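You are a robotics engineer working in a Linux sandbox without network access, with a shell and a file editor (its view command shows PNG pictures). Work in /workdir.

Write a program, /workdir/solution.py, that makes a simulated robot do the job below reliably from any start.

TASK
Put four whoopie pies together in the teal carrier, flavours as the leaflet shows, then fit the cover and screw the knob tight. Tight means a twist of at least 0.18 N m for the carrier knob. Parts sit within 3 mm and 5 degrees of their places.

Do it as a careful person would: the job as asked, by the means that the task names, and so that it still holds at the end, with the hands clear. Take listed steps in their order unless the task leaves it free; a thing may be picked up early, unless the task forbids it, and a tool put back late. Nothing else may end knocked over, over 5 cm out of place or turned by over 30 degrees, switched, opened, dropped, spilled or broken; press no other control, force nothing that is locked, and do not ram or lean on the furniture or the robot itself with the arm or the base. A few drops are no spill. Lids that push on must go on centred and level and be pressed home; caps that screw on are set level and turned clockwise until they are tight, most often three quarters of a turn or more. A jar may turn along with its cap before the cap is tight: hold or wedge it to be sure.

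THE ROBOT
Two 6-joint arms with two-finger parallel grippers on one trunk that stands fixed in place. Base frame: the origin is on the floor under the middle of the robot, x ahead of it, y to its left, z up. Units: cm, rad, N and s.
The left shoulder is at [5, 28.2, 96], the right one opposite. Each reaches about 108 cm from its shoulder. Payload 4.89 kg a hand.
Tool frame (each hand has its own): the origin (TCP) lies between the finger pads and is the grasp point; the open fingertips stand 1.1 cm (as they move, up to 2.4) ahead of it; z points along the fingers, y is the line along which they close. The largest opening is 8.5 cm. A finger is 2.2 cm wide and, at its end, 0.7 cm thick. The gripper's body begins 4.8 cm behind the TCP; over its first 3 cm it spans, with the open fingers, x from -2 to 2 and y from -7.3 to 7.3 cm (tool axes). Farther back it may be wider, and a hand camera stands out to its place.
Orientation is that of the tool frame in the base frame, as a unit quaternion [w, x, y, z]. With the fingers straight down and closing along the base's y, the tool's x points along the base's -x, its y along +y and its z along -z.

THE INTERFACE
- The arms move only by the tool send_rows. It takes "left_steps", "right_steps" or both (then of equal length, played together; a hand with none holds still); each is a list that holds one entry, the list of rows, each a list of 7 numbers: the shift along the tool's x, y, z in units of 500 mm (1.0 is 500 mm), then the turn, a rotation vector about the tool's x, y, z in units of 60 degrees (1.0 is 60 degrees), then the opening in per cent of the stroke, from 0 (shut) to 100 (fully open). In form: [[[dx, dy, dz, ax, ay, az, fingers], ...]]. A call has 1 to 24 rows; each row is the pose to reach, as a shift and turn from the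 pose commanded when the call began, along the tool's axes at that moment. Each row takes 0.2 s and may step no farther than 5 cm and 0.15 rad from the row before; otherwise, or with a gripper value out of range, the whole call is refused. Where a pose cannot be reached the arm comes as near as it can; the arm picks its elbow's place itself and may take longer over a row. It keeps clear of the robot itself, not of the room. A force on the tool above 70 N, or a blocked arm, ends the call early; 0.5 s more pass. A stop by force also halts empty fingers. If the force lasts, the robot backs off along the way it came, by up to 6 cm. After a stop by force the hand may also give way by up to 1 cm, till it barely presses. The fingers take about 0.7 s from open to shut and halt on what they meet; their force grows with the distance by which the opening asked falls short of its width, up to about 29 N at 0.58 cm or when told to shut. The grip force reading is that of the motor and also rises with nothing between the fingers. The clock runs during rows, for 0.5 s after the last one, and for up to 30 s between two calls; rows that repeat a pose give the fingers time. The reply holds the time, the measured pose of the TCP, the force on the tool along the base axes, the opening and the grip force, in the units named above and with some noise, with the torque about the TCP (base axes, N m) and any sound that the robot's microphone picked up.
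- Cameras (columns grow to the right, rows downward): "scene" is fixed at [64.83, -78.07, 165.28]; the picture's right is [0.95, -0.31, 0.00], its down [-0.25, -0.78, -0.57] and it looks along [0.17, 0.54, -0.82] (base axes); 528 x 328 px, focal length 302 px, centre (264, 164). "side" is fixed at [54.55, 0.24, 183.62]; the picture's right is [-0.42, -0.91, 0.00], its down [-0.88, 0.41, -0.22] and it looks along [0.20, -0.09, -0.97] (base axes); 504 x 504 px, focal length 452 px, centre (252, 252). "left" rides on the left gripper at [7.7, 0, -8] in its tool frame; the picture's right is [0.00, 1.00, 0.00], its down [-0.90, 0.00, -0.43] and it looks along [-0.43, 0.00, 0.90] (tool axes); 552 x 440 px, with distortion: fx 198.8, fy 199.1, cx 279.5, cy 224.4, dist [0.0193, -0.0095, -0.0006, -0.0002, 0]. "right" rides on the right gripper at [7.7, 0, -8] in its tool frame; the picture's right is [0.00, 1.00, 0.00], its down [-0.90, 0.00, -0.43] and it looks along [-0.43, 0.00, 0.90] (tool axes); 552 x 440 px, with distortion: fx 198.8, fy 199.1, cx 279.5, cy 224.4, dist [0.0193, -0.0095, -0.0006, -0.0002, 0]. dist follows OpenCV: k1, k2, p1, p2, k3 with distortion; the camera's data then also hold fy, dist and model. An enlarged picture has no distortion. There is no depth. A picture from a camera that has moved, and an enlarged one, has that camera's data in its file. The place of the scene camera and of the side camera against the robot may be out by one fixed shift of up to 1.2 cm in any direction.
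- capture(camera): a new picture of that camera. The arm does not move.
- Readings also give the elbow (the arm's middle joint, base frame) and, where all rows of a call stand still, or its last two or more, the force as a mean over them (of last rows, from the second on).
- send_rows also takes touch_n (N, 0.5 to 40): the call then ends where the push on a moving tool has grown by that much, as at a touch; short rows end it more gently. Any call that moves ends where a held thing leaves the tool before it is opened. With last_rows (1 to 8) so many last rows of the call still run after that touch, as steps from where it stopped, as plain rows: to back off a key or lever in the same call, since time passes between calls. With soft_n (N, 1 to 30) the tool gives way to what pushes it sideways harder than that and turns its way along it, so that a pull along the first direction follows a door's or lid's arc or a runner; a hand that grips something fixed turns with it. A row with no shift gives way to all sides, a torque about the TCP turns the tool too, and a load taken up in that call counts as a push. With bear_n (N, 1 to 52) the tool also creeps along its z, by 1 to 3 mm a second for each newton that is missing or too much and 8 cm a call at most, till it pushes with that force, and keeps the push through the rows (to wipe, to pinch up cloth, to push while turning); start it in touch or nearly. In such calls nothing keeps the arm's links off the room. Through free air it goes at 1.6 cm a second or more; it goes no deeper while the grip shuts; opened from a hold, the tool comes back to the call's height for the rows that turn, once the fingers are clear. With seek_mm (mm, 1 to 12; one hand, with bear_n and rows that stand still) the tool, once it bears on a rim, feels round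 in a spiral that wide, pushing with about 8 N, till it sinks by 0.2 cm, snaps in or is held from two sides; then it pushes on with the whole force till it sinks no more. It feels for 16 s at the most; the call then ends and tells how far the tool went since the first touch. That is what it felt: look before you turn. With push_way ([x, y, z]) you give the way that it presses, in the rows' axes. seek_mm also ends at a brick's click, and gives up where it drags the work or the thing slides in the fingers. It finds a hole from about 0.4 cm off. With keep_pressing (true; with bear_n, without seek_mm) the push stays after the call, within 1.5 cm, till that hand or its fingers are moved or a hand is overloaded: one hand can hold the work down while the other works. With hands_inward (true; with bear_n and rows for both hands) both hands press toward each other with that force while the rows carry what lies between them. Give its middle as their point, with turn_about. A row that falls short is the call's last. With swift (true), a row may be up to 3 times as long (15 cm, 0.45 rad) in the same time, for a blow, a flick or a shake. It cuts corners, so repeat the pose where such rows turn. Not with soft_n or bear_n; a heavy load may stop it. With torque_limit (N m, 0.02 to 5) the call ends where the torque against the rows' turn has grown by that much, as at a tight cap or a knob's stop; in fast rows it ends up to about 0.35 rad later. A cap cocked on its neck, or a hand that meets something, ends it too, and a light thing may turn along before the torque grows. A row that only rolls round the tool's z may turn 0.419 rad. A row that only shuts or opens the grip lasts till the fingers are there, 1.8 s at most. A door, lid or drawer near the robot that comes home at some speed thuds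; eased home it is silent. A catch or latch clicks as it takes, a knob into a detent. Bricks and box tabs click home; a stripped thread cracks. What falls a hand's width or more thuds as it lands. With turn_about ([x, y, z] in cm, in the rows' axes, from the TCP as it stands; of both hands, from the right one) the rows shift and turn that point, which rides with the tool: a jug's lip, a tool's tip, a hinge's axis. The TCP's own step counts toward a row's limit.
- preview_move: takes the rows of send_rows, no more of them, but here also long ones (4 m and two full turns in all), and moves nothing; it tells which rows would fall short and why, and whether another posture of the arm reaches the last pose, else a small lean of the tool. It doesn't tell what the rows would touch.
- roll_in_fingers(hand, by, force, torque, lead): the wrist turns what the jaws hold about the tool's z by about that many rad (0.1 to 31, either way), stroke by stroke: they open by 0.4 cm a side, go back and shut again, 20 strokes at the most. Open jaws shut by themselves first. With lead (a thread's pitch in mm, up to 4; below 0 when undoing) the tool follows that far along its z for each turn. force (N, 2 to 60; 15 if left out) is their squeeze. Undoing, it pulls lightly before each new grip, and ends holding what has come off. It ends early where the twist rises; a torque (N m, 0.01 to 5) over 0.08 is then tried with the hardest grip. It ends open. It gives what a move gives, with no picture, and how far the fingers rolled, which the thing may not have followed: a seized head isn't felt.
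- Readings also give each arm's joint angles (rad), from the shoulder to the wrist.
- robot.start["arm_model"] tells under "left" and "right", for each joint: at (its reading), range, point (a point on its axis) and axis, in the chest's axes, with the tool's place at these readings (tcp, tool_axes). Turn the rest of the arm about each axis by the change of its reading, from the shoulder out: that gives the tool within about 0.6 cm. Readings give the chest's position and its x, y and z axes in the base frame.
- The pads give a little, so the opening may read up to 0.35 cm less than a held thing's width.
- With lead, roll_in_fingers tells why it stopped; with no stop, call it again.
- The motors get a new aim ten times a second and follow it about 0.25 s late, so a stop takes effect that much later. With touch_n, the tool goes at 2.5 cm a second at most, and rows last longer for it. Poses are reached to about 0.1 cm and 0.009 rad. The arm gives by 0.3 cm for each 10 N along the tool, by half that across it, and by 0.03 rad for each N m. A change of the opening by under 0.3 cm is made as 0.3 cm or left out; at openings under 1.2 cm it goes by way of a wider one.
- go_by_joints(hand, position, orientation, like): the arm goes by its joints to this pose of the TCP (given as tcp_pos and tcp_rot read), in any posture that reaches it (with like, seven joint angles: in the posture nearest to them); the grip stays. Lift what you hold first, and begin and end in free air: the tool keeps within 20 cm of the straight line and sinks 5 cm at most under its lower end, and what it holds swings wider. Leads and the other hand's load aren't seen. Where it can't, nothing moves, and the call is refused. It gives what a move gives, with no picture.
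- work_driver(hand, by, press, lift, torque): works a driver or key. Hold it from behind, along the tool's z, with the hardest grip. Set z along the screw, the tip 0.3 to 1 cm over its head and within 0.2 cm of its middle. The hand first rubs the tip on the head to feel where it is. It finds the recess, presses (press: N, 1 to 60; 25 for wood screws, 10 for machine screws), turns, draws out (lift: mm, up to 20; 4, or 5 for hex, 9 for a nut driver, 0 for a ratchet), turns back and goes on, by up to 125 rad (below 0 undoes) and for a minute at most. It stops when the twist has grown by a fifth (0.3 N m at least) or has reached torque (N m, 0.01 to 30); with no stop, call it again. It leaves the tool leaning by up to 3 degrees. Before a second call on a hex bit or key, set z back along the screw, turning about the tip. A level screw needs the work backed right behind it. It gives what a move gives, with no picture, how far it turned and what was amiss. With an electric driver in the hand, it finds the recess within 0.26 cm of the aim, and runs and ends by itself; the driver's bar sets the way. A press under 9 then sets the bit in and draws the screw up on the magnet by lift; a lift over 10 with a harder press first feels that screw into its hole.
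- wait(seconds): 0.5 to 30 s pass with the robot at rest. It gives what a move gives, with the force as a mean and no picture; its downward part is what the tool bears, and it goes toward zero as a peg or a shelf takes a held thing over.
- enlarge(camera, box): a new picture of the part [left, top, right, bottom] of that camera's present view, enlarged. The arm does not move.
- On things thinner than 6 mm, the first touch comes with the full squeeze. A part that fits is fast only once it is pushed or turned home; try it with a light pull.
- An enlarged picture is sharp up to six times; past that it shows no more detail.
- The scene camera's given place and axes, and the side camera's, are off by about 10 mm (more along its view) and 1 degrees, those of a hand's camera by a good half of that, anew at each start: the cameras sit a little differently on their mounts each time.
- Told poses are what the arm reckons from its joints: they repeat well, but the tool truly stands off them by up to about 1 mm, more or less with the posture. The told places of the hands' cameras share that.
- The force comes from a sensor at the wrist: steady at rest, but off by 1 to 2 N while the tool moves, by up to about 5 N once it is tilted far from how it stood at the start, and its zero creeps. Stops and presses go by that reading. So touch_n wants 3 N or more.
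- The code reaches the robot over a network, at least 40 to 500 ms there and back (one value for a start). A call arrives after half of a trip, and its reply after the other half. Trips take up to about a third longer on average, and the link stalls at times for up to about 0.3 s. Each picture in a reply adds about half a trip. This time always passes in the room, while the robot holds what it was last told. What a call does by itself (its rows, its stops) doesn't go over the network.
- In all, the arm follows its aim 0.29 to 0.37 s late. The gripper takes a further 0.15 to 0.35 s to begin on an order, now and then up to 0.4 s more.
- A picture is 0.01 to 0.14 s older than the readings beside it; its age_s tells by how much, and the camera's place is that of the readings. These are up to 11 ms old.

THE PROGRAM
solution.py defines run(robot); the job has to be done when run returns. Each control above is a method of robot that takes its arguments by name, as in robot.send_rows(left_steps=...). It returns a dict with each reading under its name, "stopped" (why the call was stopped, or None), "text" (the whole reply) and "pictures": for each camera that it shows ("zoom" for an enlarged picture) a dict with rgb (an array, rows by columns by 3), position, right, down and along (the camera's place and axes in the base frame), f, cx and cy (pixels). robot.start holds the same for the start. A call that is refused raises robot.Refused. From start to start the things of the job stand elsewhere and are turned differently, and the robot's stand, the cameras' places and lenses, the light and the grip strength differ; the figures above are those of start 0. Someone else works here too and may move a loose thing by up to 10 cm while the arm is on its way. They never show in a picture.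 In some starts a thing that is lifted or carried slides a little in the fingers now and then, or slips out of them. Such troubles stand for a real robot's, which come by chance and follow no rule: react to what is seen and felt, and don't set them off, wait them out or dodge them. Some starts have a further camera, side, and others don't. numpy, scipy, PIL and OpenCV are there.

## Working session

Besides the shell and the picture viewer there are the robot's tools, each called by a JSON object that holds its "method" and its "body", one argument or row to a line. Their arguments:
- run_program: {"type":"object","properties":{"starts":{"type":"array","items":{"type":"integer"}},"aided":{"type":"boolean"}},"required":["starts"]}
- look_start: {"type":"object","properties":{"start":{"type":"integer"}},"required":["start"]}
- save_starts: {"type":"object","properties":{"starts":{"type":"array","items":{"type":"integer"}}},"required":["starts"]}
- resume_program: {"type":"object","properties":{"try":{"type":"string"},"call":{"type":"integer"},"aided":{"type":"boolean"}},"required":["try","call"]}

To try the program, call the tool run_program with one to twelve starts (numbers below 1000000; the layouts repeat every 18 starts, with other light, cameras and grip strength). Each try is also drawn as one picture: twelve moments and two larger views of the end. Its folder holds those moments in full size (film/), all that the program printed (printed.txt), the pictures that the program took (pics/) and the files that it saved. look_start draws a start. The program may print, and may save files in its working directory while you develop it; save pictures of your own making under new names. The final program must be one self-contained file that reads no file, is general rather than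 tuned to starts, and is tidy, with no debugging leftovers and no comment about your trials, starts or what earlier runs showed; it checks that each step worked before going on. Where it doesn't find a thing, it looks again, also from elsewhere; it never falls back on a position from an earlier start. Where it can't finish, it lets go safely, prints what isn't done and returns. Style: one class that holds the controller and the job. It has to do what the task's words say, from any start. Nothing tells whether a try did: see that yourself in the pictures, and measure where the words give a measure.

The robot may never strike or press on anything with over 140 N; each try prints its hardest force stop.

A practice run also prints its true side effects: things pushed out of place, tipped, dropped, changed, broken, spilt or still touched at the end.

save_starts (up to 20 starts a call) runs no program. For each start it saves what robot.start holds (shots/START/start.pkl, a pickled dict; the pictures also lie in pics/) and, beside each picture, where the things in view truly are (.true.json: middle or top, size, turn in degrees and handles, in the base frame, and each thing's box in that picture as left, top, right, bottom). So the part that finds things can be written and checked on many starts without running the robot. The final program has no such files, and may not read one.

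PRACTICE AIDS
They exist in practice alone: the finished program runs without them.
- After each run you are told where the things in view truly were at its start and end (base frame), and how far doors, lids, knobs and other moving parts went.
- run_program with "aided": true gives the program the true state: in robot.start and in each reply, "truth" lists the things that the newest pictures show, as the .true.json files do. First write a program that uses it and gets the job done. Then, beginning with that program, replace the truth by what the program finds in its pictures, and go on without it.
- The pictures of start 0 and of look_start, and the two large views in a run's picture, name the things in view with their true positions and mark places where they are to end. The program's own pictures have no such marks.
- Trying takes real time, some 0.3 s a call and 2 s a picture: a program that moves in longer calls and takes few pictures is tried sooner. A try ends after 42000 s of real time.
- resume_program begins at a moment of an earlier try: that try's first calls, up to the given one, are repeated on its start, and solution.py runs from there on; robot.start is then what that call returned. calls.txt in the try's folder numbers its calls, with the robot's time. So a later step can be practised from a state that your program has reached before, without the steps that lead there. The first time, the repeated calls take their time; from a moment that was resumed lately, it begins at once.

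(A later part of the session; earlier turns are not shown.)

```bash
cd /workdir && sed -n 420,940p sol.py
```

```text
        # The first change of hue tells the edge from a shadow's. It is then placed exactly by
        # the part of the colour that the background, however lit, cannot give.
        tone, rgb = sample(view.tone, pixels), sample(view.rgb, pixels)
        inside = np.median(tone[seen, 0], 0)
        other = np.maximum.accumulate(np.linalg.norm(tone[..., :2] - inside[:2], axis=-1), axis=1)
        other = np.minimum(other, 0.2 + 0.45 * np.linalg.norm(inside[:2]))
        change = other[:, 6:] - other[:, :-6] + 0.2 * abs(tone[:, 6:, 2] - tone[:, :-6, 2])
        rough, rows = change.argmax(1), np.arange(count)
        behind = rgb[rows, np.minimum(rough + 9, len(offsets) - 1)] + 1.0
        behind /= np.linalg.norm(behind, axis=1, keepdims=True)
        slope = rgb[:, 6:] - rgb[:, :-6]
        slope -= 0.88 * (slope @ behind[:, :, None]) * behind[:, None]
        slope = np.linalg.norm(slope, axis=-1)
        near = abs(np.arange(slope.shape[1]) - rough[:, None]) <= 3
        best = (slope * near)[:, 1:-1].argmax(1) + 1
        before, peak, after = (slope[rows, best + k] for k in (-1, 0, 1))
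        shift = (after - before) / np.maximum(4 * peak - 2 * (before + after), 1e-3)
        offset = offsets[best + 3] + step * (np.clip(shift, -0.5, 0.5) + 0.8)
        good = seen & (change.max(1) > 0.015) & (rough > 0) & (rough < change.shape[1] - 1)
        if good.sum() < count / 8:
            return None
        return Record(pixels=project(view, (outline + offset[:, None] * ways)[good]),
                      rings=rings[good], seen=seen.sum(), share=seen.mean(),
                      colour=colour_name(inside))

    def trace(self, view, kind, guess, fixed=False, spans=WIDE_SPANS):
        """Fit a thing's outline near a guess, at the guess's height if fixed. None if it is not there."""
        free = 2 if fixed else 3
        fits = []
        for profile in KINDS[kind].outlines:
            pos = np.array(guess, float)
            for span in spans:
                found = self.edges(view, profile, pos, span)
                if found is None:
                    break

                def misses(values):
                    return outline_misses(view, found, np.r_[values, guess[free:]])

                pos[:free] = least_squares(misses, pos[:free], loss='cauchy', f_scale=span / 5).x
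                if np.linalg.norm(pos - guess) > 5.0:
                    break
            else:
                quality = (abs(misses(pos[:free])) < 0.1).sum() / found.seen
                fits.append(Record(kind=kind, colour=found.colour, pos=pos, quality=quality,
                                   share=found.share, edge=found, view=view))
        fits = [fit for fit in fits if fit.quality > 0.5]
        return next((fit for fit in fits if all(fit.quality > other.quality - 0.08 for other in fits)), None)

    def paper_map(self, view, middle, half):
        """Points of the tray's floor, which of them are seen, and which show bare baking paper."""
        grid, tone, seen = self.top_view(view, middle, half, TRAY, 4)
        warmer = cv2.medianBlur(tone[..., 0] - tone[..., 1], 5) - self.paper[view.hand]
        return grid, seen > 0.5, (warmer > -0.06) & (warmer < 0.1) & (seen > 0.5)

    # -------------------------------------------------------- finding things

    def on_carrier(self, pos):
        return self.carrier is not None and apart(pos, self.carrier) < 10.0

    def support(self, kind, pos):
        """The height of the surface that a thing seen at pos most likely rests on."""
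        if kind == 'carrier':
            return 0.0
        if not self.on_carrier(pos):
            return TRAY if pos[2] > (0.25 if kind == 'knob' else 0.12) else 0.0
        if kind == 'cover':
            return PLATE
        levels = [DECK] + [PLATE + COVER_WALL] * self.covered
        for index, stack in enumerate(self.stacks):
            if stack and apart(pos, self.well(index)) < 3.0:
                levels += list(DECK + np.cumsum([KINDS[name].height for name in LAYERS[:len(stack) + 1]]))
        return min(levels, key=lambda level: abs(level - pos[2]))

    def misfit(self, fit):
        """How far a sighted thing seems to float over, or sink into, what it rests on."""
        return abs(fit.pos[2] - self.support(fit.kind, fit.pos))

    def scan(self, view, kinds=tuple(KINDS)):
        """All things of these kinds that a view shows."""
        searches = [(('carrier',), 0.4, 10.5), (LAYERS, 1.5, 2.55), (LAYERS, 4.0, 2.55),
                    (LAYERS, 5.5, 2.55), (('knob',), 2.9, 1.7), (('cover',), 8.2, 1.9)]
        slack = 1.5 if view.hand in self.calibrated else 3.0
        found = []
        for group, height, radius in searches:
            group = [kind for kind in group if kind in kinds]
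            for centre, colour in self.rings(view, view.middle, view.half, height, radius) if group else []:
                fits = [self.trace(view, kind, centre - KINDS[kind].waist * UP)
                        for kind in group if colour in KINDS[kind].colours]
                fits = [fit for fit in fits if fit and fit.colour == colour and fit.share > 0.4
                        and fit.quality > (0.55 if colour == 'teal' else 0.72)]
                fit = min(fits, key=self.misfit, default=None)
                if fit and self.misfit(fit) < slack and not any(self.same(fit, old) for old in found):
                    found.append(fit)
        return found

    @staticmethod
    def same(a, b, within=1.8):
        alike = a.kind == b.kind or {a.kind, b.kind} == {'bottom', 'top'}
        return alike and a.colour == b.colour and apart(a.pos, b.pos) < within

    def group(self, views, kinds=tuple(KINDS), within=1.8):
        """Sightings of the things that two or more views agree on, the nearest sighting first."""
        sightings = [fit for view in views for fit in self.scan(view, kinds)]
        groups = []
        for fit in sorted(sightings, key=lambda fit: np.linalg.norm(fit.pos - fit.view.pos)):
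            alike = next((group for group in groups if self.same(fit, group[0], within)), None)
            if alike:
                alike.append(fit)
            else:
                groups.append([fit])
        return [group for group in groups if len(group) > 1]

    def merge(self, fits):
        """One sighting out of several: it lies where their rays meet, which tells bottom from top."""
        first, options = fits[0], []
        for kind in ('bottom', 'top') if first.colour in CAKES else (first.kind,):
            waist = KINDS[kind].waist * UP
            weights, targets = [], []
            for fit in fits:
                point = fit.pos + KINDS[fit.kind].waist * UP
                refit = self.trace(fit.view, kind, point - waist) if kind != fit.kind else None
                point = refit.pos + waist if refit else point
                distance = np.linalg.norm(point - fit.view.pos)
                ray = (point - fit.view.pos) / distance
                trust = KINDS[kind].radius / distance
                weights.append((np.eye(3) - (1 - trust) * np.outer(ray, ray)) / distance)
                targets.append(weights[-1] @ point)
            point = np.linalg.lstsq(np.vstack(weights), np.concatenate(targets), rcond=None)[0]
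            options.append(Record(kind=kind, colour=first.colour, pos=point - waist, view=first.view))
        return min(options, key=self.misfit)

    def is_fitted(self, fit):
        """Whether a sighting shows the carrier or something that is already in place in it."""
        if fit.kind == 'cover':
            return apart(fit.pos, self.carrier) < 19.0 and (self.covered or not self.built)
        if fit.kind == 'knob':
            return self.on_carrier(fit.pos) and not self.covered
        return fit.kind == 'carrier' or self.built and self.on_carrier(fit.pos) or any(
            layer.colour == fit.colour
            and apart(fit.pos, self.well(index)) < (3.0 if fit.pos[2] < layer.level - 1.5 else 1.2)
            and (layer is stack[-1] or fit.pos[2] < layer.level + 1.5)
            for index, stack in enumerate(self.stacks) for layer in stack)

    def remember(self, fit, trust):
        """Note a loose part, in place of whatever was thought to lie there."""
        if self.is_fitted(fit):
            return None
        pos, waist = fit.pos, KINDS[fit.kind].waist * UP
        if not self.on_carrier(pos) or self.misfit(fit) < 0.35:
            level = self.support(fit.kind, pos)
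            pos = unproject(fit.view, project(fit.view, pos + waist), level + waist[2]) - waist
        part = next((old for old in self.loose if self.same(old, fit)), None)
        if part is None and trust == GLIMPSED and any(
                old.colour == fit.colour and apart(old.pos, pos) < 3.0 for old in self.loose):
            return None
        if part is None:
            part = loose_part(fit.kind, fit.colour, pos, trust)
            self.loose = [old for old in self.loose if old.askew or apart(old.pos, pos) > 3.0] + [part]
        elif trust >= part.trust and not part.askew:
            part.kind, part.pos, part.trust = fit.kind, pos, trust
        return part

    def forget(self, part):
        self.loose = [other for other in self.loose if other is not part]

    def overview(self, hand, attempt=0):
        """Three pictures of a hand's side of the table, each attempt from other places."""
        ahead, shift, height, yaw = ((76, 0, 29, 0), (68, -9, 24, -25), (86, 6, 25, 25))[attempt % 3]
        views = []
        for aside in sorted((8, 26, 44), key=lambda y: abs(y - abs(self.pose(hand)[0][1]))):
            spot = np.array([ahead, (aside + shift) * SIDES[hand], height], float)
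            self.go_near(hand, spot, facing(yaw))
            views.append(self.look(hand, at_height(self.pose(hand)[0], 1.5), 26.0))
            views[-1].half = 38.0
        return views

    def survey(self, attempt, kind, colour):
        """Look the table over for loose parts, and harder for one of this kind and colour."""
        self.inspect()
        views = []
        for hand in ('right', 'left'):
            views += self.overview(hand, attempt)
            for fit in map(self.merge, self.group(views[-3:])):
                if fit.kind == 'cover' or self.misfit(fit) < 0.8:
                    self.remember(fit, SURVEYED)
        if kind in LAYERS:
            self.find_askew(views, kind, colour)
        elif kind == 'knob' and not any(part.kind == kind for part in self.loose):
            self.find_fallen_knob(views)

    def vote(self, views, near, radius):
        """The ring of this size near a point that two views agree on best, and its score."""
        grids, scores = [], []
        for height in np.arange(0.6, 7.0, 0.3):
            maps = [self.ring_scores(view, near, 3.0, height, radius) for view in views]
            grids.append(maps[0][0])
            scores.append(np.sort([score for _, score in maps], 0)[-2:].mean(0))
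        scores = np.where(apart(grids, near) < 3.0, scores, 0.0)
        return np.reshape(grids, (-1, 3))[scores.argmax()], scores.max()

    def ring_near(self, view, point, radius, colour):
        """The centre of a ring of this size and colour next to a point, or None."""
        return next((centre for centre, seen in self.rings(view, point, 1.5, point[2], radius)
                     if seen == colour and apart(centre, point) < 1.5), None)

    def find_askew(self, views, kind, colour):
        """Note a part that leans or lies on something else, and so fits no outline well."""
        shape = KINDS[kind]
        found = []
        for view in views:
            for centre, seen in self.rings(view, view.middle, view.half, 2.0, shape.radius):
                if seen == colour and all(apart(centre, fit.pos) > 2.0 for fit in found):
                    centre, score = self.vote(views, centre, shape.radius)
                    if self.ring_near(view, centre, shape.radius, colour) is not None:
                        found.append(Record(kind=kind, colour=colour, score=score,
                                            pos=centre - shape.waist * UP))
        found = [fit for fit in found if fit.score > 0.6 and not self.is_fitted(fit) and not any(
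            part.colour == colour and apart(part.pos, fit.pos) < 2.5 for part in self.loose)]
        if found:
            pos = max(found, key=lambda fit: fit.score).pos
            self.loose.append(loose_part(kind, colour, pos, SURE, askew=True))

    def fit_knob_pose(self, views, near, levels, step, scale=6):
        """The way of lying near a point in which the knob's outline suits three views best."""
        maps = [(view, self.edge_map(view, near, 6.5, near[2], scale)) for view in views]
        maps = [(view, edges) for view, edges in maps if edges.seen.mean() > 0.5]
        fits = [Record(score=0.0)]
        for level, tilt in product(levels, KNOB_TILTS) if len(maps) > 1 else []:
            grid = maps[0][1].grid.reshape(-1, 3)
            head = at_height(near, level + head_height(tilt))
            for bearing in range(0, 360, step if tilt % 180 else 360):
                scores = [match(edges, knob_outline(view, head, tilt, bearing, near[2], scale)).ravel()
                          for view, edges in maps]
                score = np.sort(scores, 0)[-3:].mean(0) * (apart(grid, near) < 2.0)
                fits.append(Record(head=at_height(grid[score.argmax()], head[2]), level=level,
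                                   tilt=tilt, bearing=bearing, score=score.max()))
        return max(fits, key=lambda fit: fit.score)

    def find_fallen_knob(self, views):
        """Note the knob if it has fallen over. The likeliest spots are looked at from close by."""
        spots, radius = [], KINDS['knob'].radius
        for level, view in product([TRAY] + [PLATE + COVER_WALL] * self.covered, views):
            for centre, colour in self.rings(view, view.middle, view.half, level + radius, radius):
                if (colour == 'white' and self.on_carrier(centre) == (level > TRAY)
                        and all(apart(centre, spot) > 1.5 for spot in spots)):
                    spots.append(centre)
        guesses = [self.fit_knob_pose(views, spot, [spot[2] - radius], 20) for spot in spots]
        guesses = [guess for guess in guesses if guess.score > 0.3 and any(
            self.reaches(hand, guess.head + 2.0 * UP, facing(0, 20)) for hand in SIDES)]
        for guess in sorted(guesses, key=lambda guess: -guess.score)[:3]:
            hand = min(SIDES, key=lambda hand: apart(guess.head, self.shoulder(hand)))
            close = []
            for rot in (facing(-60, 15), facing(60, 15), facing(0)):
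                self.go_near(hand, guess.head - 12.0 * rot[:, 2], rot)
                close.append(self.look(hand, guess.head, 8.0))
            levels = [guess.level] if guess.level > TRAY else [TRAY, 0.0]
            lie = self.fit_knob_pose(close, guess.head, levels, 10)
            if lie.score > 0.5:
                self.loose.append(loose_part('knob', 'white', at_height(lie.head, lie.level), SURE, True))
                self.loose[-1].lie = lie
                return

    def find_table(self):
        """Find the table's height roughly, as the one at which the carrier has its true size."""
        for attempt in range(3):
            self.table = dict.fromkeys(SIDES, max(self.state['right_tcp_pos'][2], 103.0) - 29.0)
            views = self.overview('right', attempt)
            fits = [self.trace(view, 'carrier', centre) for view in views
                    for height in np.arange(-15.0, 15.0, 1.5)
                    for centre, colour in self.rings(view, view.middle, 30.0, height, 10.5)[:1]
                    if colour == 'teal']
            heights = [fit.pos[2] for fit in fits if fit and fit.quality > 0.7 and fit.share > 0.5]
            if heights:
                self.table = dict.fromkeys(SIDES, self.table['right'] + np.median(heights))
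                return views
        raise RuntimeError('the carrier is nowhere to be seen')

    def calibrate(self, hand, marks, views=None):
        """Measure how a hand's camera sits on its mount, from still things seen in many poses."""
        for attempt in range(3):
            views = views if views and not attempt else self.overview(hand, attempt)
            for view in views:
                self.seat_camera(view, self.mount[hand])
            groups = self.group(views, marks)
            if not groups:
                continue
            middle = at_height(np.median([group[0].pos for group in groups], 0), 1.0)
            for yaw, lean, height in ((75, 0, 15), (40, 20, 16), (0, -18, 16), (0, 0, 27), (0, 0, 14),
                                      (-40, 20, 16), (-75, 0, 15)):
                rot = facing(yaw, lean)
                self.go_near(hand, at_height(middle - 14.0 * rot[:, 2], height), rot)
                views.append(self.look(hand, middle, 14.0))
            if self.adjust(hand, views, marks, 3.5) < 0.5 and self.adjust(hand, views, marks, 0.8) < 0.08:
                self.calibrated.add(hand)
                return views
        raise RuntimeError(f'the {hand} camera could not be calibrated')

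    def adjust(self, hand, views, marks, within):
        """Fit the camera's mount and the table's height. Returns how far the views still differ."""
        groups = [group for group in self.group(views, marks, within) if len(group) > 3]
        if not groups:
            return np.inf
        waists = np.array([KINDS[group[0].kind].waist for group in groups])
        values = np.r_[self.mount[hand], np.ravel([group[0].pos for group in groups] + waists[:, None] * UP)]

        def misses(values):
            for view in views:
                self.seat_camera(view, values[:6])
            rows = [outline_misses(fit.view, fit.edge, point - KINDS[fit.kind].waist * UP)
                    for group, point in zip(groups, values[6:].reshape(-1, 3)) for fit in group]
            return np.concatenate(rows + [values[:3] * 0.05, values[3:6] * 3.0])

        values = least_squares(misses, values, loss='soft_l1', f_scale=within / 50, x_scale='jac').x
        errors = abs(misses(values))
        heights = values[8::3]
        if marks == ('carrier',):
            self.table = dict.fromkeys(SIDES, self.table[hand] + np.median(heights - waists))
        else:
            either = heights[:, None] - TRAY - [KINDS[kind].waist for kind in marks]
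            self.table[hand] += np.median([min(row, key=abs) for row in either])
        self.mount[hand] = values[:6]
        for view in views:
            self.seat_camera(view, self.mount[hand])
        return np.percentile(errors, 75)

    def get_bearings(self):
        """Calibrate both hand cameras, and find the carrier, its wells and the parts."""
        for hand, marks in (('right', ('carrier',)), ('left', ('bottom', 'top'))):
            views = self.calibrate(hand, marks, self.find_table() if hand == 'right' else None)
            groups = self.group(views)
            if hand == 'right':
                fits = next(group for group in groups if group[0].kind == 'carrier')
                self.carrier = at_height(fits[0].pos, 0.0)
                if not self.find_wells(fits, 45.0):
                    self.refind_carrier()
            tints = []
            for group in groups:
                self.remember(self.merge(group), SURVEYED)
                if group[0].kind in LAYERS:
                    around = at_height(group[0].pos, TRAY) + 3.9 * heading(np.arange(0, 360, 10))
                    tone = sample(group[0].view.tone, project(group[0].view, around[None]))[0]
                    tints.append(np.median(tone[:, 0] - tone[:, 1]))
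            if not tints:
                raise RuntimeError(f'the {hand} hand sees no parts')
            self.paper[hand] = np.median(tints)

    # ----------------------------------------------------------- the carrier

    def well(self, index):
        return self.carrier + WELL_OFFSET * heading(self.carrier_yaw + PIES[index][0])

    def next_seat(self, index):
        """Where the next layer of a pie belongs: between the well's middle and the layer below."""
        stack = self.stacks[index]
        if not stack:
            return self.well(index) + DECK * UP
        below = stack[-1]
        return self.well(index) + below.offset / 2 + (below.level + KINDS[below.kind].height) * UP

    def find_wells(self, fits, within):
        """Measure how the carrier is turned, from its wells or what stands in them, if they show."""
        yaws = self.carrier_yaw + np.arange(-within, within, 0.2)
        total = np.zeros(len(yaws))
        for fit in fits:
            for (bearing, _, _), stack in zip(PIES, self.stacks):
                height, radius, offset = WELL_RIM - 0.2, WELL_RADIUS, np.zeros(3)
                if stack:
                    shape = KINDS[stack[-1].kind]
                    height, radius, offset = stack[-1].level + shape.waist, shape.radius, stack[-1].offset
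                grid, score = self.ring_scores(fit.view, fit.pos, 7.0, fit.pos[2] + height, radius, 10)
                spots = fit.pos + offset + WELL_OFFSET * heading(yaws + bearing)
                total += sample(score, (spots - grid[0, 0])[None, :, 1::-1] * 10)[0]
        weights = np.maximum(total - 0.9 * total.max(), 0) * (abs(yaws - yaws[total.argmax()]) < 5)
        if total.max() < 0.6 * len(fits):
            return False
        self.carrier_yaw = np.average(yaws, weights=weights)
        return True

    def trace_rim(self, view, guess, close):
        """Fit the carrier's rim near a guess. A close fit is not led astray by the cover's wall."""
        guess = at_height(guess, 0.0)
        bare = Record(**{**vars(view), 'free': view.free.copy()})
        for index, stack in enumerate(self.stacks):
            for layer in stack:
                self.blank_part(bare, layer.kind, self.well(index) - self.carrier + guess + layer.level * UP)
        first = self.trace(bare, 'carrier', guess, fixed=close, spans=CLOSE_SPANS if close else WIDE_SPANS)
        if first is None or first.quality < (0.65 if close else 0.6) or abs(first.pos[2]) > 0.6:
            return None
        # A short arc does not tell the rim's height.
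        fit = self.trace(bare, 'carrier', at_height(first.pos, 0.0), first.share < 0.5, CLOSE_SPANS)
        fit = fit if fit and abs(fit.pos[2]) < 0.3 else first
        fit.view = view
        return fit

    def sight_hub(self, view):
        """The carrier's place as told by the hub of a cover that sits on it."""
        shape = KINDS['cover']
        rings = self.rings(view, self.carrier, 14.0, PLATE + shape.waist, shape.radius)
        for centre in [self.carrier] + [centre for centre, _ in rings]:
            fit = self.trace(view, 'cover', at_height(centre, PLATE), fixed=True)
            if fit and fit.colour == 'teal' and fit.quality > 0.75:
                fit.pos = at_height(fit.pos, 0.0)
                return fit
        return None

    def sight_carrier(self, view):
        """The carrier in a view: where it was, or else wherever it is now."""
        fit = self.trace_rim(view, self.carrier, True)
        if self.covered:
            return fit or self.sight_hub(view)
        fit = fit or self.trace_rim(view, self.carrier, False)
        for centre, _ in [] if fit else self.rings(view, self.carrier, 14.0, 0.4, 10.5)[:3]:
            fit = fit or self.trace_rim(view, centre, True) or self.trace_rim(view, centre, False)
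        return fit

    def track_carrier(self, view):
        """Refresh the carrier's place from a view. None if it has been moved or does not show."""
        fit = self.sight_carrier(view)
        if fit is None or apart(fit.pos, self.carrier) > 0.4:
            return None
        self.carrier = at_height(fit.pos, 0.0)
        return fit

    def view_carrier(self, yaw=0.0, height=20.0):
        """A picture of the whole carrier from above, with the load blanked."""
        lean = self.held.lean if self.held else 0.0
        if self.held:
            height = max(height, CLEAR + 1.0 + np.linalg.norm(self.held.offset))
        self.go_near('right', at_height(self.carrier + 2.0 * heading(yaw), height), facing(yaw, lean))
        view = self.look('right', self.carrier + DECK * UP, 16.0)
        if self.held:
            self.blank_part(view, self.held.kind, self.load_pos())
        return view

    def refind_carrier(self):
        """Measure the carrier's place and turn afresh, from several sides."""
        fits = []
        for yaw, height in ((0, 22), (50, 18), (-50, 18), (0, 30), (25, 20), (-25, 20)):
            fit = self.sight_carrier(self.view_carrier(yaw, height))
            if fit:
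                self.carrier = at_height(fit.pos, 0.0)
                fits = [old for old in fits if apart(old.pos, fit.pos) < 0.4] + [fit]
            if len(fits) > 2 and (self.find_wells(fits, 35.0) or self.built):
                return
        raise RuntimeError('the carrier cannot be found again')

    def measure_layer(self, view, rim, index):
        """How far a pie's upper layer sits off its well's middle. None if it does not lie there."""
        layer = self.stacks[index][-1]
        seat = self.well(index) + (rim.pos[2] + layer.level) * UP
        fit = self.trace(view, layer.kind, seat, fixed=True)
        if fit and fit.colour == layer.colour and fit.quality > 0.7:
            return at_height(fit.pos - seat, 0.0)
        return None

    def sits_right(self, index, tolerance):
        """Whether a pie's upper layer is centred on its well and on the layer below."""
        *below, layer = self.stacks[index]
        return all(apart(layer.offset, offset) < tolerance
                   for offset in [0.0] + [other.offset for other in below[-1:]])

    def inspect(self, indices=range(len(PIES)), view=None):
        """Check the upper layer of these pies from up to four sides. False if one is not right."""
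        doubtful = {index: [] for index in indices if self.stacks[index] and not self.covered}
        views = []
        for yaw in (0, 60, -60, 30):
            views.append(self.view_carrier(yaw) if views or not view else view)
            rim = self.track_carrier(views[-1])
            if rim is None:
                self.refind_carrier()
            for index, offsets in list(doubtful.items()) if rim else []:
                offset = self.measure_layer(views[-1], rim, index)
                if offset is not None:
                    offsets.append(offset)
                    self.stacks[index][-1].offset = np.mean(offsets, 0)
                    if self.sits_right(index, PLACE_TOLERANCE * (1.0 if len(offsets) > 1 else 0.75)):
                        del doubtful[index]
            if not doubtful:
                return True
        for group in self.group(views, LAYERS):
            self.remember(self.merge(group), SURVEYED)
        for index in doubtful:
            self.strike_layer(index)
        return False

    def strike_layer(self, index):
        """Count a pie's upper layer as loose again, unless it is merely hidden by a stray part."""
        layer = self.stacks[index][-1]
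        pos = self.well(index) + layer.offset + layer.level * UP
        strays = [part for part in self.loose if apart(part.pos, pos) < 5.0]
        if any(part.colour != layer.colour and part.pos[2] > layer.level + 0.6 for part in strays):
            return
        self.stacks[index].pop()
        if not any(part.colour == layer.colour for part in strays):
            self.loose.append(loose_part(layer.kind, layer.colour, pos, GLIMPSED))

    # ------------------------------------------------------ picking, placing

    def obstacles(self, pos, part=None):
        """Rows of x, y, radius and top height for all that a hand has to keep off at pos."""
        rows = [(*self.carrier[:2], POST_RADIUS, STUD_TOP)] + self.snags
        if apart(pos, self.carrier) > KINDS['carrier'].radius:
            rows.append((*self.carrier[:2], KINDS['carrier'].radius, WELL_RIM))
        if self.covered:
            rows.append((*self.carrier[:2], COVER_RADIUS, PLATE + COVER_WALL))
            rows.append((*self.carrier[:2], KINDS['cover'].radius, PLATE + KINDS['cover'].height))
        rows += [(*self.well(index)[:2], 2.8, self.next_seat(index)[2])
                 for index, stack in enumerate(self.stacks)
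                 if stack and apart(pos, self.well(index)) > 1.0]
        for other in self.loose:
            if other is part:
                continue
            shape = KINDS[other.kind]
            rows.append((*other.pos[:2], shape.radius, other.pos[2] + shape.height))
            if other.kind == 'cover':
                rows.append((*other.pos[:2], COVER_RADIUS, other.pos[2] + COVER_WALL))
        return np.array(rows)

    @staticmethod
    def grip_point(kind, pos, rot):
```

```bash
cd /workdir && sed -n 940,1467p sol.py
```

```text
    def grip_point(kind, pos, rot):
        """The TCP's place for holding a part that stands at pos."""
        shape = KINDS[kind]
        corner = max(0.0, 1.1 * abs(rot[2, 0]) - 0.1)
        pads = pos + (shape.tips + corner + 0.5) * UP
        return pads - (fingertip(shape.shut + 0.15) - 0.5) * rot[:, 2]

    @staticmethod
    def hover_height(kind):
        """The height from which the hand looks at a part, as the height of a part in its grip."""
        return CLEAR + (1.5 if kind == 'knob' else 0.0)

    def stance(self, hand, kind, pos, lean, part=None, rim=()):
        """The orientation at this lean that leaves the hand most room at pos. None if there is none."""
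        points = np.vstack([hand_points(KINDS[kind].wide), hand_points(KINDS[kind].shut)])
        rows = self.obstacles(pos, part)
        best, least = None, np.inf
        for yaw in range(-90, 91, 5):
            rot = facing(yaw, lean)
            tcp = self.grip_point(kind, pos, rot)
            if not all(self.reaches(hand, tcp + up * UP, rot) for up in (0, self.hover_height(kind) - pos[2])):
                continue
            hull = tcp + points @ rot.T
            room = clearance(hull, rows)
            tips = hull[hull[:, 2] < TRAY_RIM + 0.2]
            cost = 10 * max(0.0, 1.3 - room) + abs(yaw) / 90
            if len(tips) and len(rim):
                cost += 3 * (apart(rim[:, None], tips).min(0) < 0.4).mean()
            if room > -0.1 and cost < least:
                best, least = rot, cost
        return best

    def lean_for(self, hand, part, kind, *places):
        """The least lean with which a hand can hold a part at all of these places."""
        return next((lean for lean in range(0, 25, 4)
                     if all(self.stance(hand, kind, pos, lean, part) is not None for pos in places)), None)

    def load_pos(self):
        tcp, rot = self.pose(self.held.hand)
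        return tcp + rot @ self.held.offset

    def sight_part(self, hand, part, kind, half):
        """Look at a part from where the hand is. Returns the view if it is there and of that kind."""
        before, waist = part.pos, KINDS[kind].waist * UP
        view = self.look(hand, before + waist, half)
        fits = self.scan(view, LAYERS + ('knob', 'cover'))
        if not any(self.same(fit, part) for fit in fits):
            fit = self.trace(view, kind, before, fixed=True)
            fits += [fit] if fit and fit.quality > 0.75 else []
        seen = []
        for fit in fits:
            if self.same(fit, part):
                seen.append(self.remember(fit, SURE))
            elif apart(fit.pos, self.carrier) > KINDS['carrier'].radius:
                self.remember(fit, GLIMPSED)
        if part.askew:
            centre = self.ring_near(view, before + waist, KINDS[kind].radius, part.colour)
            seen, part.pos = ([], before) if centre is None else ([part], centre - waist)
        if not any(other is part for other in seen):
            self.forget(part)
            self.lost = part
            return None
        return view if part.kind == kind and np.linalg.norm(part.pos - before) < 1.0 else None

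    def pick(self, hand, part, kind, lean):
        """Grip a part. False if it was not what or where it was thought to be, or was not got."""
        shape = KINDS[kind]
        rot = self.stance(hand, kind, part.pos, lean, part)
        self.gap[hand] = shape.wide
        above = at_height(part.pos, self.hover_height(kind) - (5.0 if kind == 'cover' else 0.0))
        if not self.travel(hand, self.grip_point(kind, above, rot), rot):
            return False
        view = self.sight_part(hand, part, kind, 13.0)
        if view is None:
            return False
        self.blank_part(view, kind, part.pos)
        grid, seen, paper = self.paper_map(view, part.pos, 5.0)
        rim = seen & ~paper & (cv2.dilate(np.uint8(paper), np.ones((9, 9))) > 0)
        rot = self.stance(hand, kind, part.pos, lean, part, grid[rim])
        if rot is None:
            return False
        standoff = (shape.height - shape.tips + 1.2) * UP
        tcp = self.grip_point(kind, part.pos, rot)
        if not (self.move(hand, at_height(tcp, self.pose(hand)[0][2]), rot)
                and self.lower(hand, tcp + standoff) and self.sight_part(hand, part, kind, 5.0)):
            return False
        self.move(hand, self.grip_point(kind, part.pos, rot) + standoff, rot)
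        if part.askew:
            part.pos = at_height(part.pos, max(part.pos[2] - 0.5, TRAY))
        tcp = self.grip_point(kind, part.pos, rot)
        # Until this grip has worked, the next one keeps away from where its fingers go.
        retry = any(apart(part.pos, snag[:3]) < shape.wide for snag in self.snags)
        self.snags += [(*(part.pos + side * (shape.wide / 2 + 0.4) * rot[:, 1])[:2], 0.1,
                        part.pos[2] + shape.height) for side in (1, -1)]
        if not self.lower(hand, tcp, step=0.25):
            touched = self.pose(hand)[0]
            if not retry or touched[2] > tcp[2] + 0.6:
                return False
            self.move(hand, touched + 0.45 * UP)
        self.set_gap(hand, shape.shut)
        tcp, rot = self.pose(hand)
        self.forget(part)
        self.held = Record(hand=hand, kind=kind, colour=part.colour, lean=lean, source=part.pos,
                           offset=rot.T @ (part.pos - tcp) * (1, 0, 1))
        if not (self.rise(hand, tcp[2] + 2.5) and self.keeps_load()):
            return False
        self.snags = []
        return True

    def sight_load(self, view):
        """Measure where the held part sits in the fingers, and blank it. False if it is gone."""
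        held = self.held
        guess = self.load_pos()
        fit = self.trace(view, held.kind, guess, fixed=True)
        slid = self.trace(view, held.kind, guess, spans=(1.0, 0.5, 0.25))
        if (slid and 0.3 < guess[2] - slid.pos[2] < 1.5
                and slid.quality > (fit.quality + 0.1 if fit else 0.7)):
            fit = slid
        seen = fit and fit.colour == held.colour
        if not (seen and held.kind in LAYERS or self.squeezes(held.hand)):
            self.held, self.lost = None, held
            return False
        if seen:
            tcp, rot = self.pose(held.hand)
            held.offset = rot.T @ (fit.pos - tcp) * (1, 0, 1)
        self.blank_part(view, held.kind, self.load_pos())
        return True

    def keeps_load(self):
        """Whether the held part is still in the fingers, by feel or else by sight."""
        hand = self.held.hand
        return (self.state[hand + '_grip_force'] > 1.0
                or self.sight_load(self.look(hand, self.load_pos(), 4.0)))

    def carry_over(self, pos, height):
        """Bring the held part over a place, with its underside at that height."""
        held = self.held
        rot = self.stance(held.hand, held.kind, pos, held.lean)
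        if rot is None:
            return False
        tcp = at_height(pos, height) - rot @ held.offset
        return self.rise(held.hand, tcp[2]) and self.move(held.hand, tcp, rot)

    def shift_load(self, pos, **guard):
        """Move the held part to a place without turning it."""
        hand = self.held.hand
        tcp = self.pose(hand)[0] + pos - self.load_pos()
        return self.lower(hand, tcp, **guard) if guard else self.move(hand, tcp)

    def release(self):
        """Let go of the held part where it is, and draw the hand up."""
        held, pos = self.held, self.load_pos()
        self.held = None
        self.set_gap(held.hand, KINDS[held.kind].wide)
        self.rise(held.hand, max(CLEAR + 2.6, pos[2] + KINDS[held.kind].height + 6.0))
        return loose_part(held.kind, held.colour, pos, SURE)

    def put_down(self, pos):
        """Set the held part down on a free spot, where it counts as loose again."""
        start = self.load_pos()
        path = np.linspace(start, pos, 12)
        reach = COVER_RADIUS + 4.0 if self.held.kind == 'cover' else 12.0
        tops = [row[3] for row in self.obstacles(pos) if apart(path, [*row[:2], 0]).min() < row[2] + reach]
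        height = max(tops + [min(start[2], CLEAR) - 1.0, pos[2] + 2.0]) + 1.0
        if (self.carry_over(pos, height) and self.keeps_load()
                and self.shift_load(pos + 0.8 * UP, step=0.5)):
            self.shift_load(pos + 0.03 * UP, step=0.15)
        if self.held and np.linalg.norm(self.load_pos() - pos) < 1.0:
            self.loose.append(self.release())

    def let_go(self):
        """Put the held part back where it came from, or else down on whatever lies under it."""
        if self.held:
            self.put_down(self.held.source)
        if self.held:
            self.shift_load(at_height(self.load_pos(), 0.0), step=0.5)
        if self.held:
            self.loose.append(self.release())
            self.loose[-1].trust = GLIMPSED

    def find_relay_spot(self, part, kind):
        """A bare spot on the tray that both hands reach."""
        middle = self.relay_spot
        if middle is None:
            middle = np.mean([other.pos for other in self.loose if other.colour in CAKES] + [part.pos], 0)
            middle = middle + 8.0 * heading(-135.0)
        self.go_near('left', at_height(middle, 22.0), facing(0))
        view = self.look('left', at_height(middle, TRAY), 20.0)
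        grid, _, paper = self.paper_map(view, middle, 20.0)
        room = cv2.distanceTransform(np.uint8(paper), cv2.DIST_L2, 5) / 4
        cost = apart(grid, self.shoulder('right')) - 6.0 * np.minimum(room, 4.8)
        for spot in grid[room > 3.3][np.argsort(cost[room > 3.3])][::15]:
            if all(apart(spot, other.pos) > 6.5 for other in self.loose) and all(
                    self.lean_for(hand, part, kind, spot) is not None for hand in SIDES):
                return spot
        return None

    def relay(self, hand, part, kind):
        """Have a hand set a part down flat and nearer to the right arm. False if it cannot."""
        if self.lean_for(hand, part, kind, part.pos) is None:
            return False
        spot = self.find_relay_spot(part, kind)
        if spot is None:
            return False
        self.relay_spot = spot
        gain = apart(part.pos, self.shoulder('right')) - apart(spot, self.shoulder('right'))
        lean = self.lean_for(hand, part, kind, part.pos, spot)
        if lean is None or gain < 2.0 and not (part.askew or self.on_carrier(part.pos)):
            return False
        if self.pick(hand, part, kind, lean):
            self.held.source = spot
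            self.put_down(spot)
        return True

    def head_grips(self, hand, head, level, yaws, part):
        """Yaw, lean and TCP of each pose in which a hand has room to hold the knob's head at head."""
        points, obstacles = hand_points(KINDS['knob'].wide), self.obstacles(head, part)
        grips = []
        for yaw, lean in product(yaws, range(-45, 36, 5)):
            rot = facing(yaw, lean)
            tcp = head - (fingertip(2 * KINDS['knob'].radius) - 0.7) * rot[:, 2]
            tcp[2] += max(0.0, level + 0.3 - (tcp + points @ rot.T)[:, 2].min())
            if (clearance(tcp + points @ rot.T, obstacles) > 0.2
                    and all(self.reaches(hand, tcp + up * UP, rot) for up in (0.0, CLEAR))):
                grips.append(Record(hand=hand, yaw=yaw, lean=lean, rot=rot, tcp=tcp))
        return grips

    def plan_righting(self, part, spot):
        """A grip across a fallen knob's head, a pose over a free spot, and the tilt that is left."""
        lie, plans = part.lie, []
        yaws = [yaw for yaw in range(-100, 101, 10) if lie.tilt % 180 == 0 or (yaw - lie.bearing) % 180 == 0]
        for hand in SIDES:
            grips = self.head_grips(hand, lie.head, lie.level, yaws, part)
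            ends = self.head_grips(hand, spot + head_height(0) * UP, TRAY, (-90, -60, 0, 60, 90), part)
            for grip, end in product(grips, ends):
                toward_camera = 1 if (grip.yaw - lie.bearing) % 360 else -1
                tilt = abs((toward_camera * lie.tilt + end.lean - grip.lean + 180) % 360 - 180)
                # Left lying across the arm, the knob is easy to turn further in a second go.
                cost = tilt + (abs(grip.lean) + abs(end.lean) + abs(grip.yaw) - abs(end.yaw)) / 20
                plans.append((cost, grip, end, tilt))
        return min(plans, key=lambda plan: plan[0])[1:] if plans else None

    def right_knob(self, part):
        """Turn a fallen knob as far upright as the hand can lean, and set it on the tray."""
        self.snags = []
        spot = self.find_relay_spot(part, 'knob')
        plan = None if spot is None else self.plan_righting(part, spot)
        self.forget(part)
        if plan is None:
            return
        grip, end, tilt = plan
        hand, high = grip.hand, max(CLEAR + 4.0, grip.tcp[2] + 5.0)
        self.gap[hand] = KINDS['knob'].wide + 0.6
        if self.travel(hand, at_height(grip.tcp, high), grip.rot):
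            self.lower(hand, grip.tcp, step=0.4)
        tcp, rot = self.pose(hand)
        if np.linalg.norm(tcp - grip.tcp) > 0.7:
            return
        self.set_gap(hand, KINDS['knob'].shut)
        offset = rot.T @ (part.lie.head - tcp) * (1, 0, 1) - head_height(tilt) * end.rot.T @ UP
        self.held = Record(hand=hand, kind='knob', colour='white', lean=0, source=spot, offset=offset)
        above = at_height(spot - end.rot @ offset, high)
        if (self.rise(hand, high) and self.keeps_load() and self.move(hand, above, facing(0))
                and self.move(hand, above, end.rot) and self.shift_load(spot + 0.8 * UP, step=0.5)):
            self.shift_load(spot - 0.4 * UP, step=0.15)
        if self.held and np.linalg.norm(self.load_pos() - spot) < 1.5:
            self.release()

    def choose(self, kind, colour):
        """The loose part to use next, strays first. The table is searched again if none is known."""
        for attempt in range(4):
            parts = [part for part in self.loose if part.colour == colour and (
                part.kind == kind or colour in CAKES and part.trust < SURE and attempt > 0)]
            if parts:
                return min(parts, key=lambda part: (
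                    part.kind != kind, not part.askew, not self.on_carrier(part.pos),
                    apart(part.pos, self.shoulder('right'))))
            if attempt < 3:
                self.survey(attempt, kind, colour)
        raise RuntimeError(f'no {colour} {kind} can be found')

    def recover(self):
        """After a step that went wrong: empty hands, held high, and a new look if a part is lost."""
        self.let_go()
        for hand in SIDES:
            self.rise(hand)
        lost, self.lost = self.lost, None
        if lost:
            self.survey(0, lost.kind, lost.colour)

    def fetch(self, kind, colour, goal):
        """End with a part of this kind in the right hand, held so that it can be set on goal().

        A part that is far off, askew or perched on a pie is first set down on the tray.
        """
        for attempt in range(10):
            part = self.choose(kind, colour)
            if kind == 'knob' and part.askew:
                self.right_knob(part)
                self.recover()
                continue
            needed = self.lean_for('right', part, kind, goal())
            if needed is None:
                self.loose = [other for other in self.loose if not self.on_carrier(other.pos)]
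                self.survey(attempt, kind, colour)
                continue
            lean = self.lean_for('right', part, kind, part.pos, goal())
            far = lean is None or lean > max(needed, 0 if kind == 'knob' else 8)
            stray = kind in LAYERS and self.on_carrier(part.pos)
            if part.askew or stray and part.pos[2] > goal()[2] + 0.6:
                helpers = ['right', 'left']
            else:
                helpers = ['left'] if far and not self.on_carrier(part.pos) else []
            if not any(self.relay(hand, part, kind) for hand in helpers):
                if lean is None:
                    self.forget(part)
                elif self.pick('right', part, kind, lean):
                    return
            self.recover()
            if stray:
                self.inspect()
        raise RuntimeError(f'the {colour} {kind} cannot be brought to its place')

    def line_up(self, goal, standoff):
        """Bring the held part over goal(), standoff cm above it, steering by the hand's camera."""
        kind = self.held.kind
        for _ in range(3):
            if not self.carry_over(goal(), self.hover_height(kind)):
                return False
            for height in (goal()[2] + standoff, None):
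                view = self.look('right', self.carrier, 12.0)
                if not self.sight_load(view):
                    return False
                if self.track_carrier(view) is None:
                    if not self.carry_over(goal(), self.hover_height(kind)):
                        return False
                    self.refind_carrier()
                    break
                if not self.shift_load(at_height(goal(), self.load_pos()[2])):
                    break
                if height is None:
                    return True
                if not self.shift_load(at_height(goal(), height), step=0.5):
                    break
            if not self.held:
                return False
        return False

    # --------------------------------------------------------------- the job

    def add_layer(self, index):
        """Put the next layer on one pie, and count it only if it is seen to sit right.

        The miss that is seen, in the tool's axes, trims the aim for the layers that follow.
        """
        stack = self.stacks[index]
        kind = LAYERS[len(stack)]
        colour = PIES[index][2 if kind == 'filling' else 1]

        def goal():
            return self.next_seat(index) + at_height(self.pose('right')[1] @ self.trim, 0.0)

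        self.fetch(kind, colour, goal)
        if LAYERS[len(stack)] == kind and self.line_up(goal, 1.0):
            self.shift_load(goal() + 0.03 * UP, step=0.15)
        if not self.held or np.linalg.norm(self.load_pos() - goal()) > 0.8:
            self.recover()
            self.inspect()
            return
        meant = at_height(self.next_seat(index) - self.well(index), 0.0)
        layer = Record(kind=kind, colour=colour, level=goal()[2], offset=meant)
        stack.append(layer)
        self.release()
        rot = self.pose('right')[1]
        self.inspect([index], self.look('right', self.carrier + DECK * UP, 12.0))
        self.trim += 0.3 * np.clip(rot.T @ (meant - layer.offset), -0.15, 0.15)

    def layers_missing(self):
        return sum(len(LAYERS) - len(stack) for stack in self.stacks)

    def build_pies(self):
        """All bottoms, then all fillings, then all tops, with a check of each finished layer."""
        self.built = False
        for _ in range(30):
            index = min(range(len(PIES)), key=lambda index: len(self.stacks[index]))
            if len(self.stacks[index]) < len(LAYERS):
                self.add_layer(index)
            layers = {len(stack) for stack in self.stacks}
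            if len(layers) == 1 and self.inspect() and layers == {len(LAYERS)}:
                self.built = True
                return
        raise RuntimeError('the layers do not stay in their places')

    def cover_is_on(self):
        """Whether the cover's hub is seen right over the carrier's middle."""
        for yaw in (0, 40, -40):
            view = self.view_carrier(yaw)
            if self.track_carrier(view) is None:
                self.refind_carrier()
            hub = self.sight_hub(view)
            if hub and apart(hub.pos, self.carrier) < 0.4:
                return True
        return False

    def pies_are_whole(self):
        """Whether each top is seen through the cover, still where it was put."""
        doubtful = list(range(len(PIES)))
        for yaw in (0, 50, -50, 80, -80):
            view = self.view_carrier(yaw)
            for index in list(doubtful) if self.track_carrier(view) else []:
                top = self.stacks[index][-1]
                seat = self.well(index) + top.offset + top.level * UP
                fit = self.trace(view, 'top', seat, fixed=True)
                if fit and apart(fit.pos, seat) < PLACE_TOLERANCE:
                    doubtful.remove(index)
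            if not doubtful:
                return True
        return False

    def fit_cover(self):
        """Set the cover on. If that has moved a pie, take it off again and mend the pie."""
        def goal():
            return self.carrier + PLATE * UP

        home = None
        for _ in range(5):
            self.fetch('cover', 'teal', goal)
            home = self.held.source if home is None else home
            if (not self.layers_missing() and self.line_up(goal, COVER_WALL)
                    and self.shift_load(goal() + 0.7 * UP, step=0.4)):
                self.shift_load(goal() + 0.03 * UP, step=0.1)
            if self.held and abs(self.load_pos()[2] - PLATE) < 0.4:
                cover = self.release()
                self.covered = True
                seated = self.cover_is_on()
                if seated and self.pies_are_whole():
                    return
                self.covered = False
                cover.pos = goal() if seated else cover.pos
                self.loose.append(cover)
                self.fetch('cover', 'teal', lambda: home)
                self.put_down(home)
            self.recover()
            if not any(part.kind == 'cover' and self.on_carrier(part.pos) for part in self.loose):
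                self.build_pies()
        raise RuntimeError('the cover does not go home over whole pies')

    def fit_knob(self):
        def goal():
            return self.carrier + KNOB_LOOSE * UP

        for _ in range(4):
            self.fetch('knob', 'white', goal)
            if self.line_up(goal, 1.2):
                self.shift_load(goal() - 0.3 * UP, step=0.15, force=4.0)
            if self.held and self.keeps_load() and np.linalg.norm(self.load_pos() - goal()) < 0.8:
                self.send('right', [np.zeros(6)] * 5, bear_n=6.0)
                if self.load_pos()[2] > KNOB_LOOSE + 0.25:
                    self.send('right', [np.zeros(6)] * 5, bear_n=8.0, seek_mm=4)
                if self.load_pos()[2] < KNOB_LOOSE + 0.25:
                    return self.tighten()
            self.recover()
        raise RuntimeError('the knob does not find its stud')

    def twist(self):
        """Turn the knob on in small steps, bearing down so that the carrier does not turn along.

        Returns the highest twist that lasted for two steps in a row.
        """
        knob = at_height(self.pose('right')[0], KNOB_HOME)
        self.set_gap('right', KINDS['knob'].wide)
        self.move('right', self.grip_point('knob', knob, facing(20)), facing(20), step=1.0)
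        idle, last, twist = self.state['right_torque'][2], 0.0, 0.0
        self.set_gap('right', 0.0)
        for _ in range(12):
            self.send('right', np.outer([1, 2, 3, 3, 3], [0, 0, 0, 0, 0, 0.017]), bear_n=BEARING)
            now = self.state['right_torque'][2] - idle
            twist, last = max(twist, min(last, now)), now
            if twist > FULL_TWIST:
                break
        self.set_gap('right', KINDS['knob'].wide)
        return twist

    def knob_is_home(self):
        """Whether the knob's top, felt with shut fingers, is as low as the end of its thread."""
        home = at_height(self.pose('right')[0], KNOB_HOME + KINDS['knob'].height + fingertip(0.0))
        self.rise('right', home[2] + 1.5)
        self.set_gap('right', 0.0)
        self.lower('right', home - 0.6 * UP, step=0.15)
        return abs(self.pose('right')[0][2] - home[2]) < 0.35

    def tighten(self):
        """Run the knob down its thread lightly, then turn it until it has the twist wanted."""
        held, pos = self.held, self.load_pos()
        self.held = None
        if held.lean:
            self.set_gap('right', KINDS['knob'].wide)
            self.move('right', self.grip_point('knob', pos, facing(0)), facing(0), step=1.0)
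        limit = RUN_DOWN_TWIST
        for _ in range(10):
            self.state.update(self.robot.roll_in_fingers(
                hand='right', by=31.0, force=25.0, torque=limit, lead=THREAD_PITCH_MM))
            if 'twist' in (self.state['stopped'] or ''):
                if any(self.twist() > TIGHT_TWIST for _ in range(2)):
                    self.tight = self.knob_is_home()
                    break
                limit += 0.02
        self.rise('right', 20.0)
        if not self.tight:
            raise RuntimeError('the knob does not run down tight')

    def run(self):
        try:
            self.get_bearings()
            self.build_pies()
            self.fit_cover()
            self.fit_knob()
            print('Done: four pies are in the carrier, the cover is on and the knob is tight.')
        except (RuntimeError, self.robot.Refused) as trouble:
            print(f'Stopped: {trouble}. Not done: {self.layers_missing()} of the 12 pie layers'
                  + ('' if self.covered else ', the cover') + ', the knob.')
            self.let_go()
        for hand in SIDES:
            self.park(hand)


def run(robot):
    WhoopiePieJob(robot).run()
```

```bash
cd /workdir && cat ed.py mk.sh && grep -n "def ring_scores" -A 24 sol_v6.py && cp sol.py sol_v7.py && ls runs | tail -3 && nproc
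```

```text
s=open('/workdir/sol.py').read()
def rep(a,b,n=1):
    global s
    assert s.count(a)==n,(s.count(a),a)
    s=s.replace(a,b)
def between(a,b,new):
    global s
    i=s.index(a); j=s.index(b,i)
    s=s[:i]+new+s[j:]
def save(): open('/workdir/sol.py','w').write(s)
cat sol.py dev.py > solution.py
331:    def ring_scores(self, view, middle, half, height, radius, scale=6):
332-        """For each point of a level plane: the share of a ring around it that shows as an edge."""
333-        grid, tone, seen = self.top_view(view, middle, half + radius, height, scale)
334-        along, across = np.gradient(tone * np.float32([1, 1, 0.4]), axis=(0, 1))
335-        weight = seen / ((along ** 2 + across ** 2).sum(-1) + 0.015 ** 2)
336-        edge = ((along + 1j * across) ** 2).sum(-1) * weight
337-        ticks = np.arange(-int((radius + 0.6) * scale), int((radius + 0.6) * scale) + 1) / scale
338-        spokes = ticks[:, None] + 1j * ticks
339-        ring = np.exp(-0.5 * ((abs(spokes) - radius) / 0.2) ** 2)
340-        kernel = ring / ring.sum() * np.exp(2j * np.angle(spokes))
341-
342-        def correlate(image, mask):
343-            return cv2.filter2D(np.float32(image), -1, np.float32(mask),
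344-                                borderType=cv2.BORDER_CONSTANT)
345-
346-        score = correlate(edge.real, kernel.real) + correlate(edge.imag, kernel.imag)
347-        return grid, score / np.maximum(correlate(seen, abs(kernel)), 0.5)
348-
349-    def rings(self, view, middle, half, height, radius):
350-        """Centres and colours of the rings of this size in a view, the clearest first."""
351-        grid, score = self.ring_scores(view, middle, half, height, radius)
352-        peaks = (score == cv2.dilate(score, np.ones((13, 13)))) & (score > 0.38)
353-        found = []
354-        for centre in grid[peaks][np.argsort(-score[peaks])][:30]:
355-            inside = centre + max(0.7 * radius, radius - 1.0) * heading(np.arange(0, 360, 10))
030_start67
030_start68
031_start68
2
```

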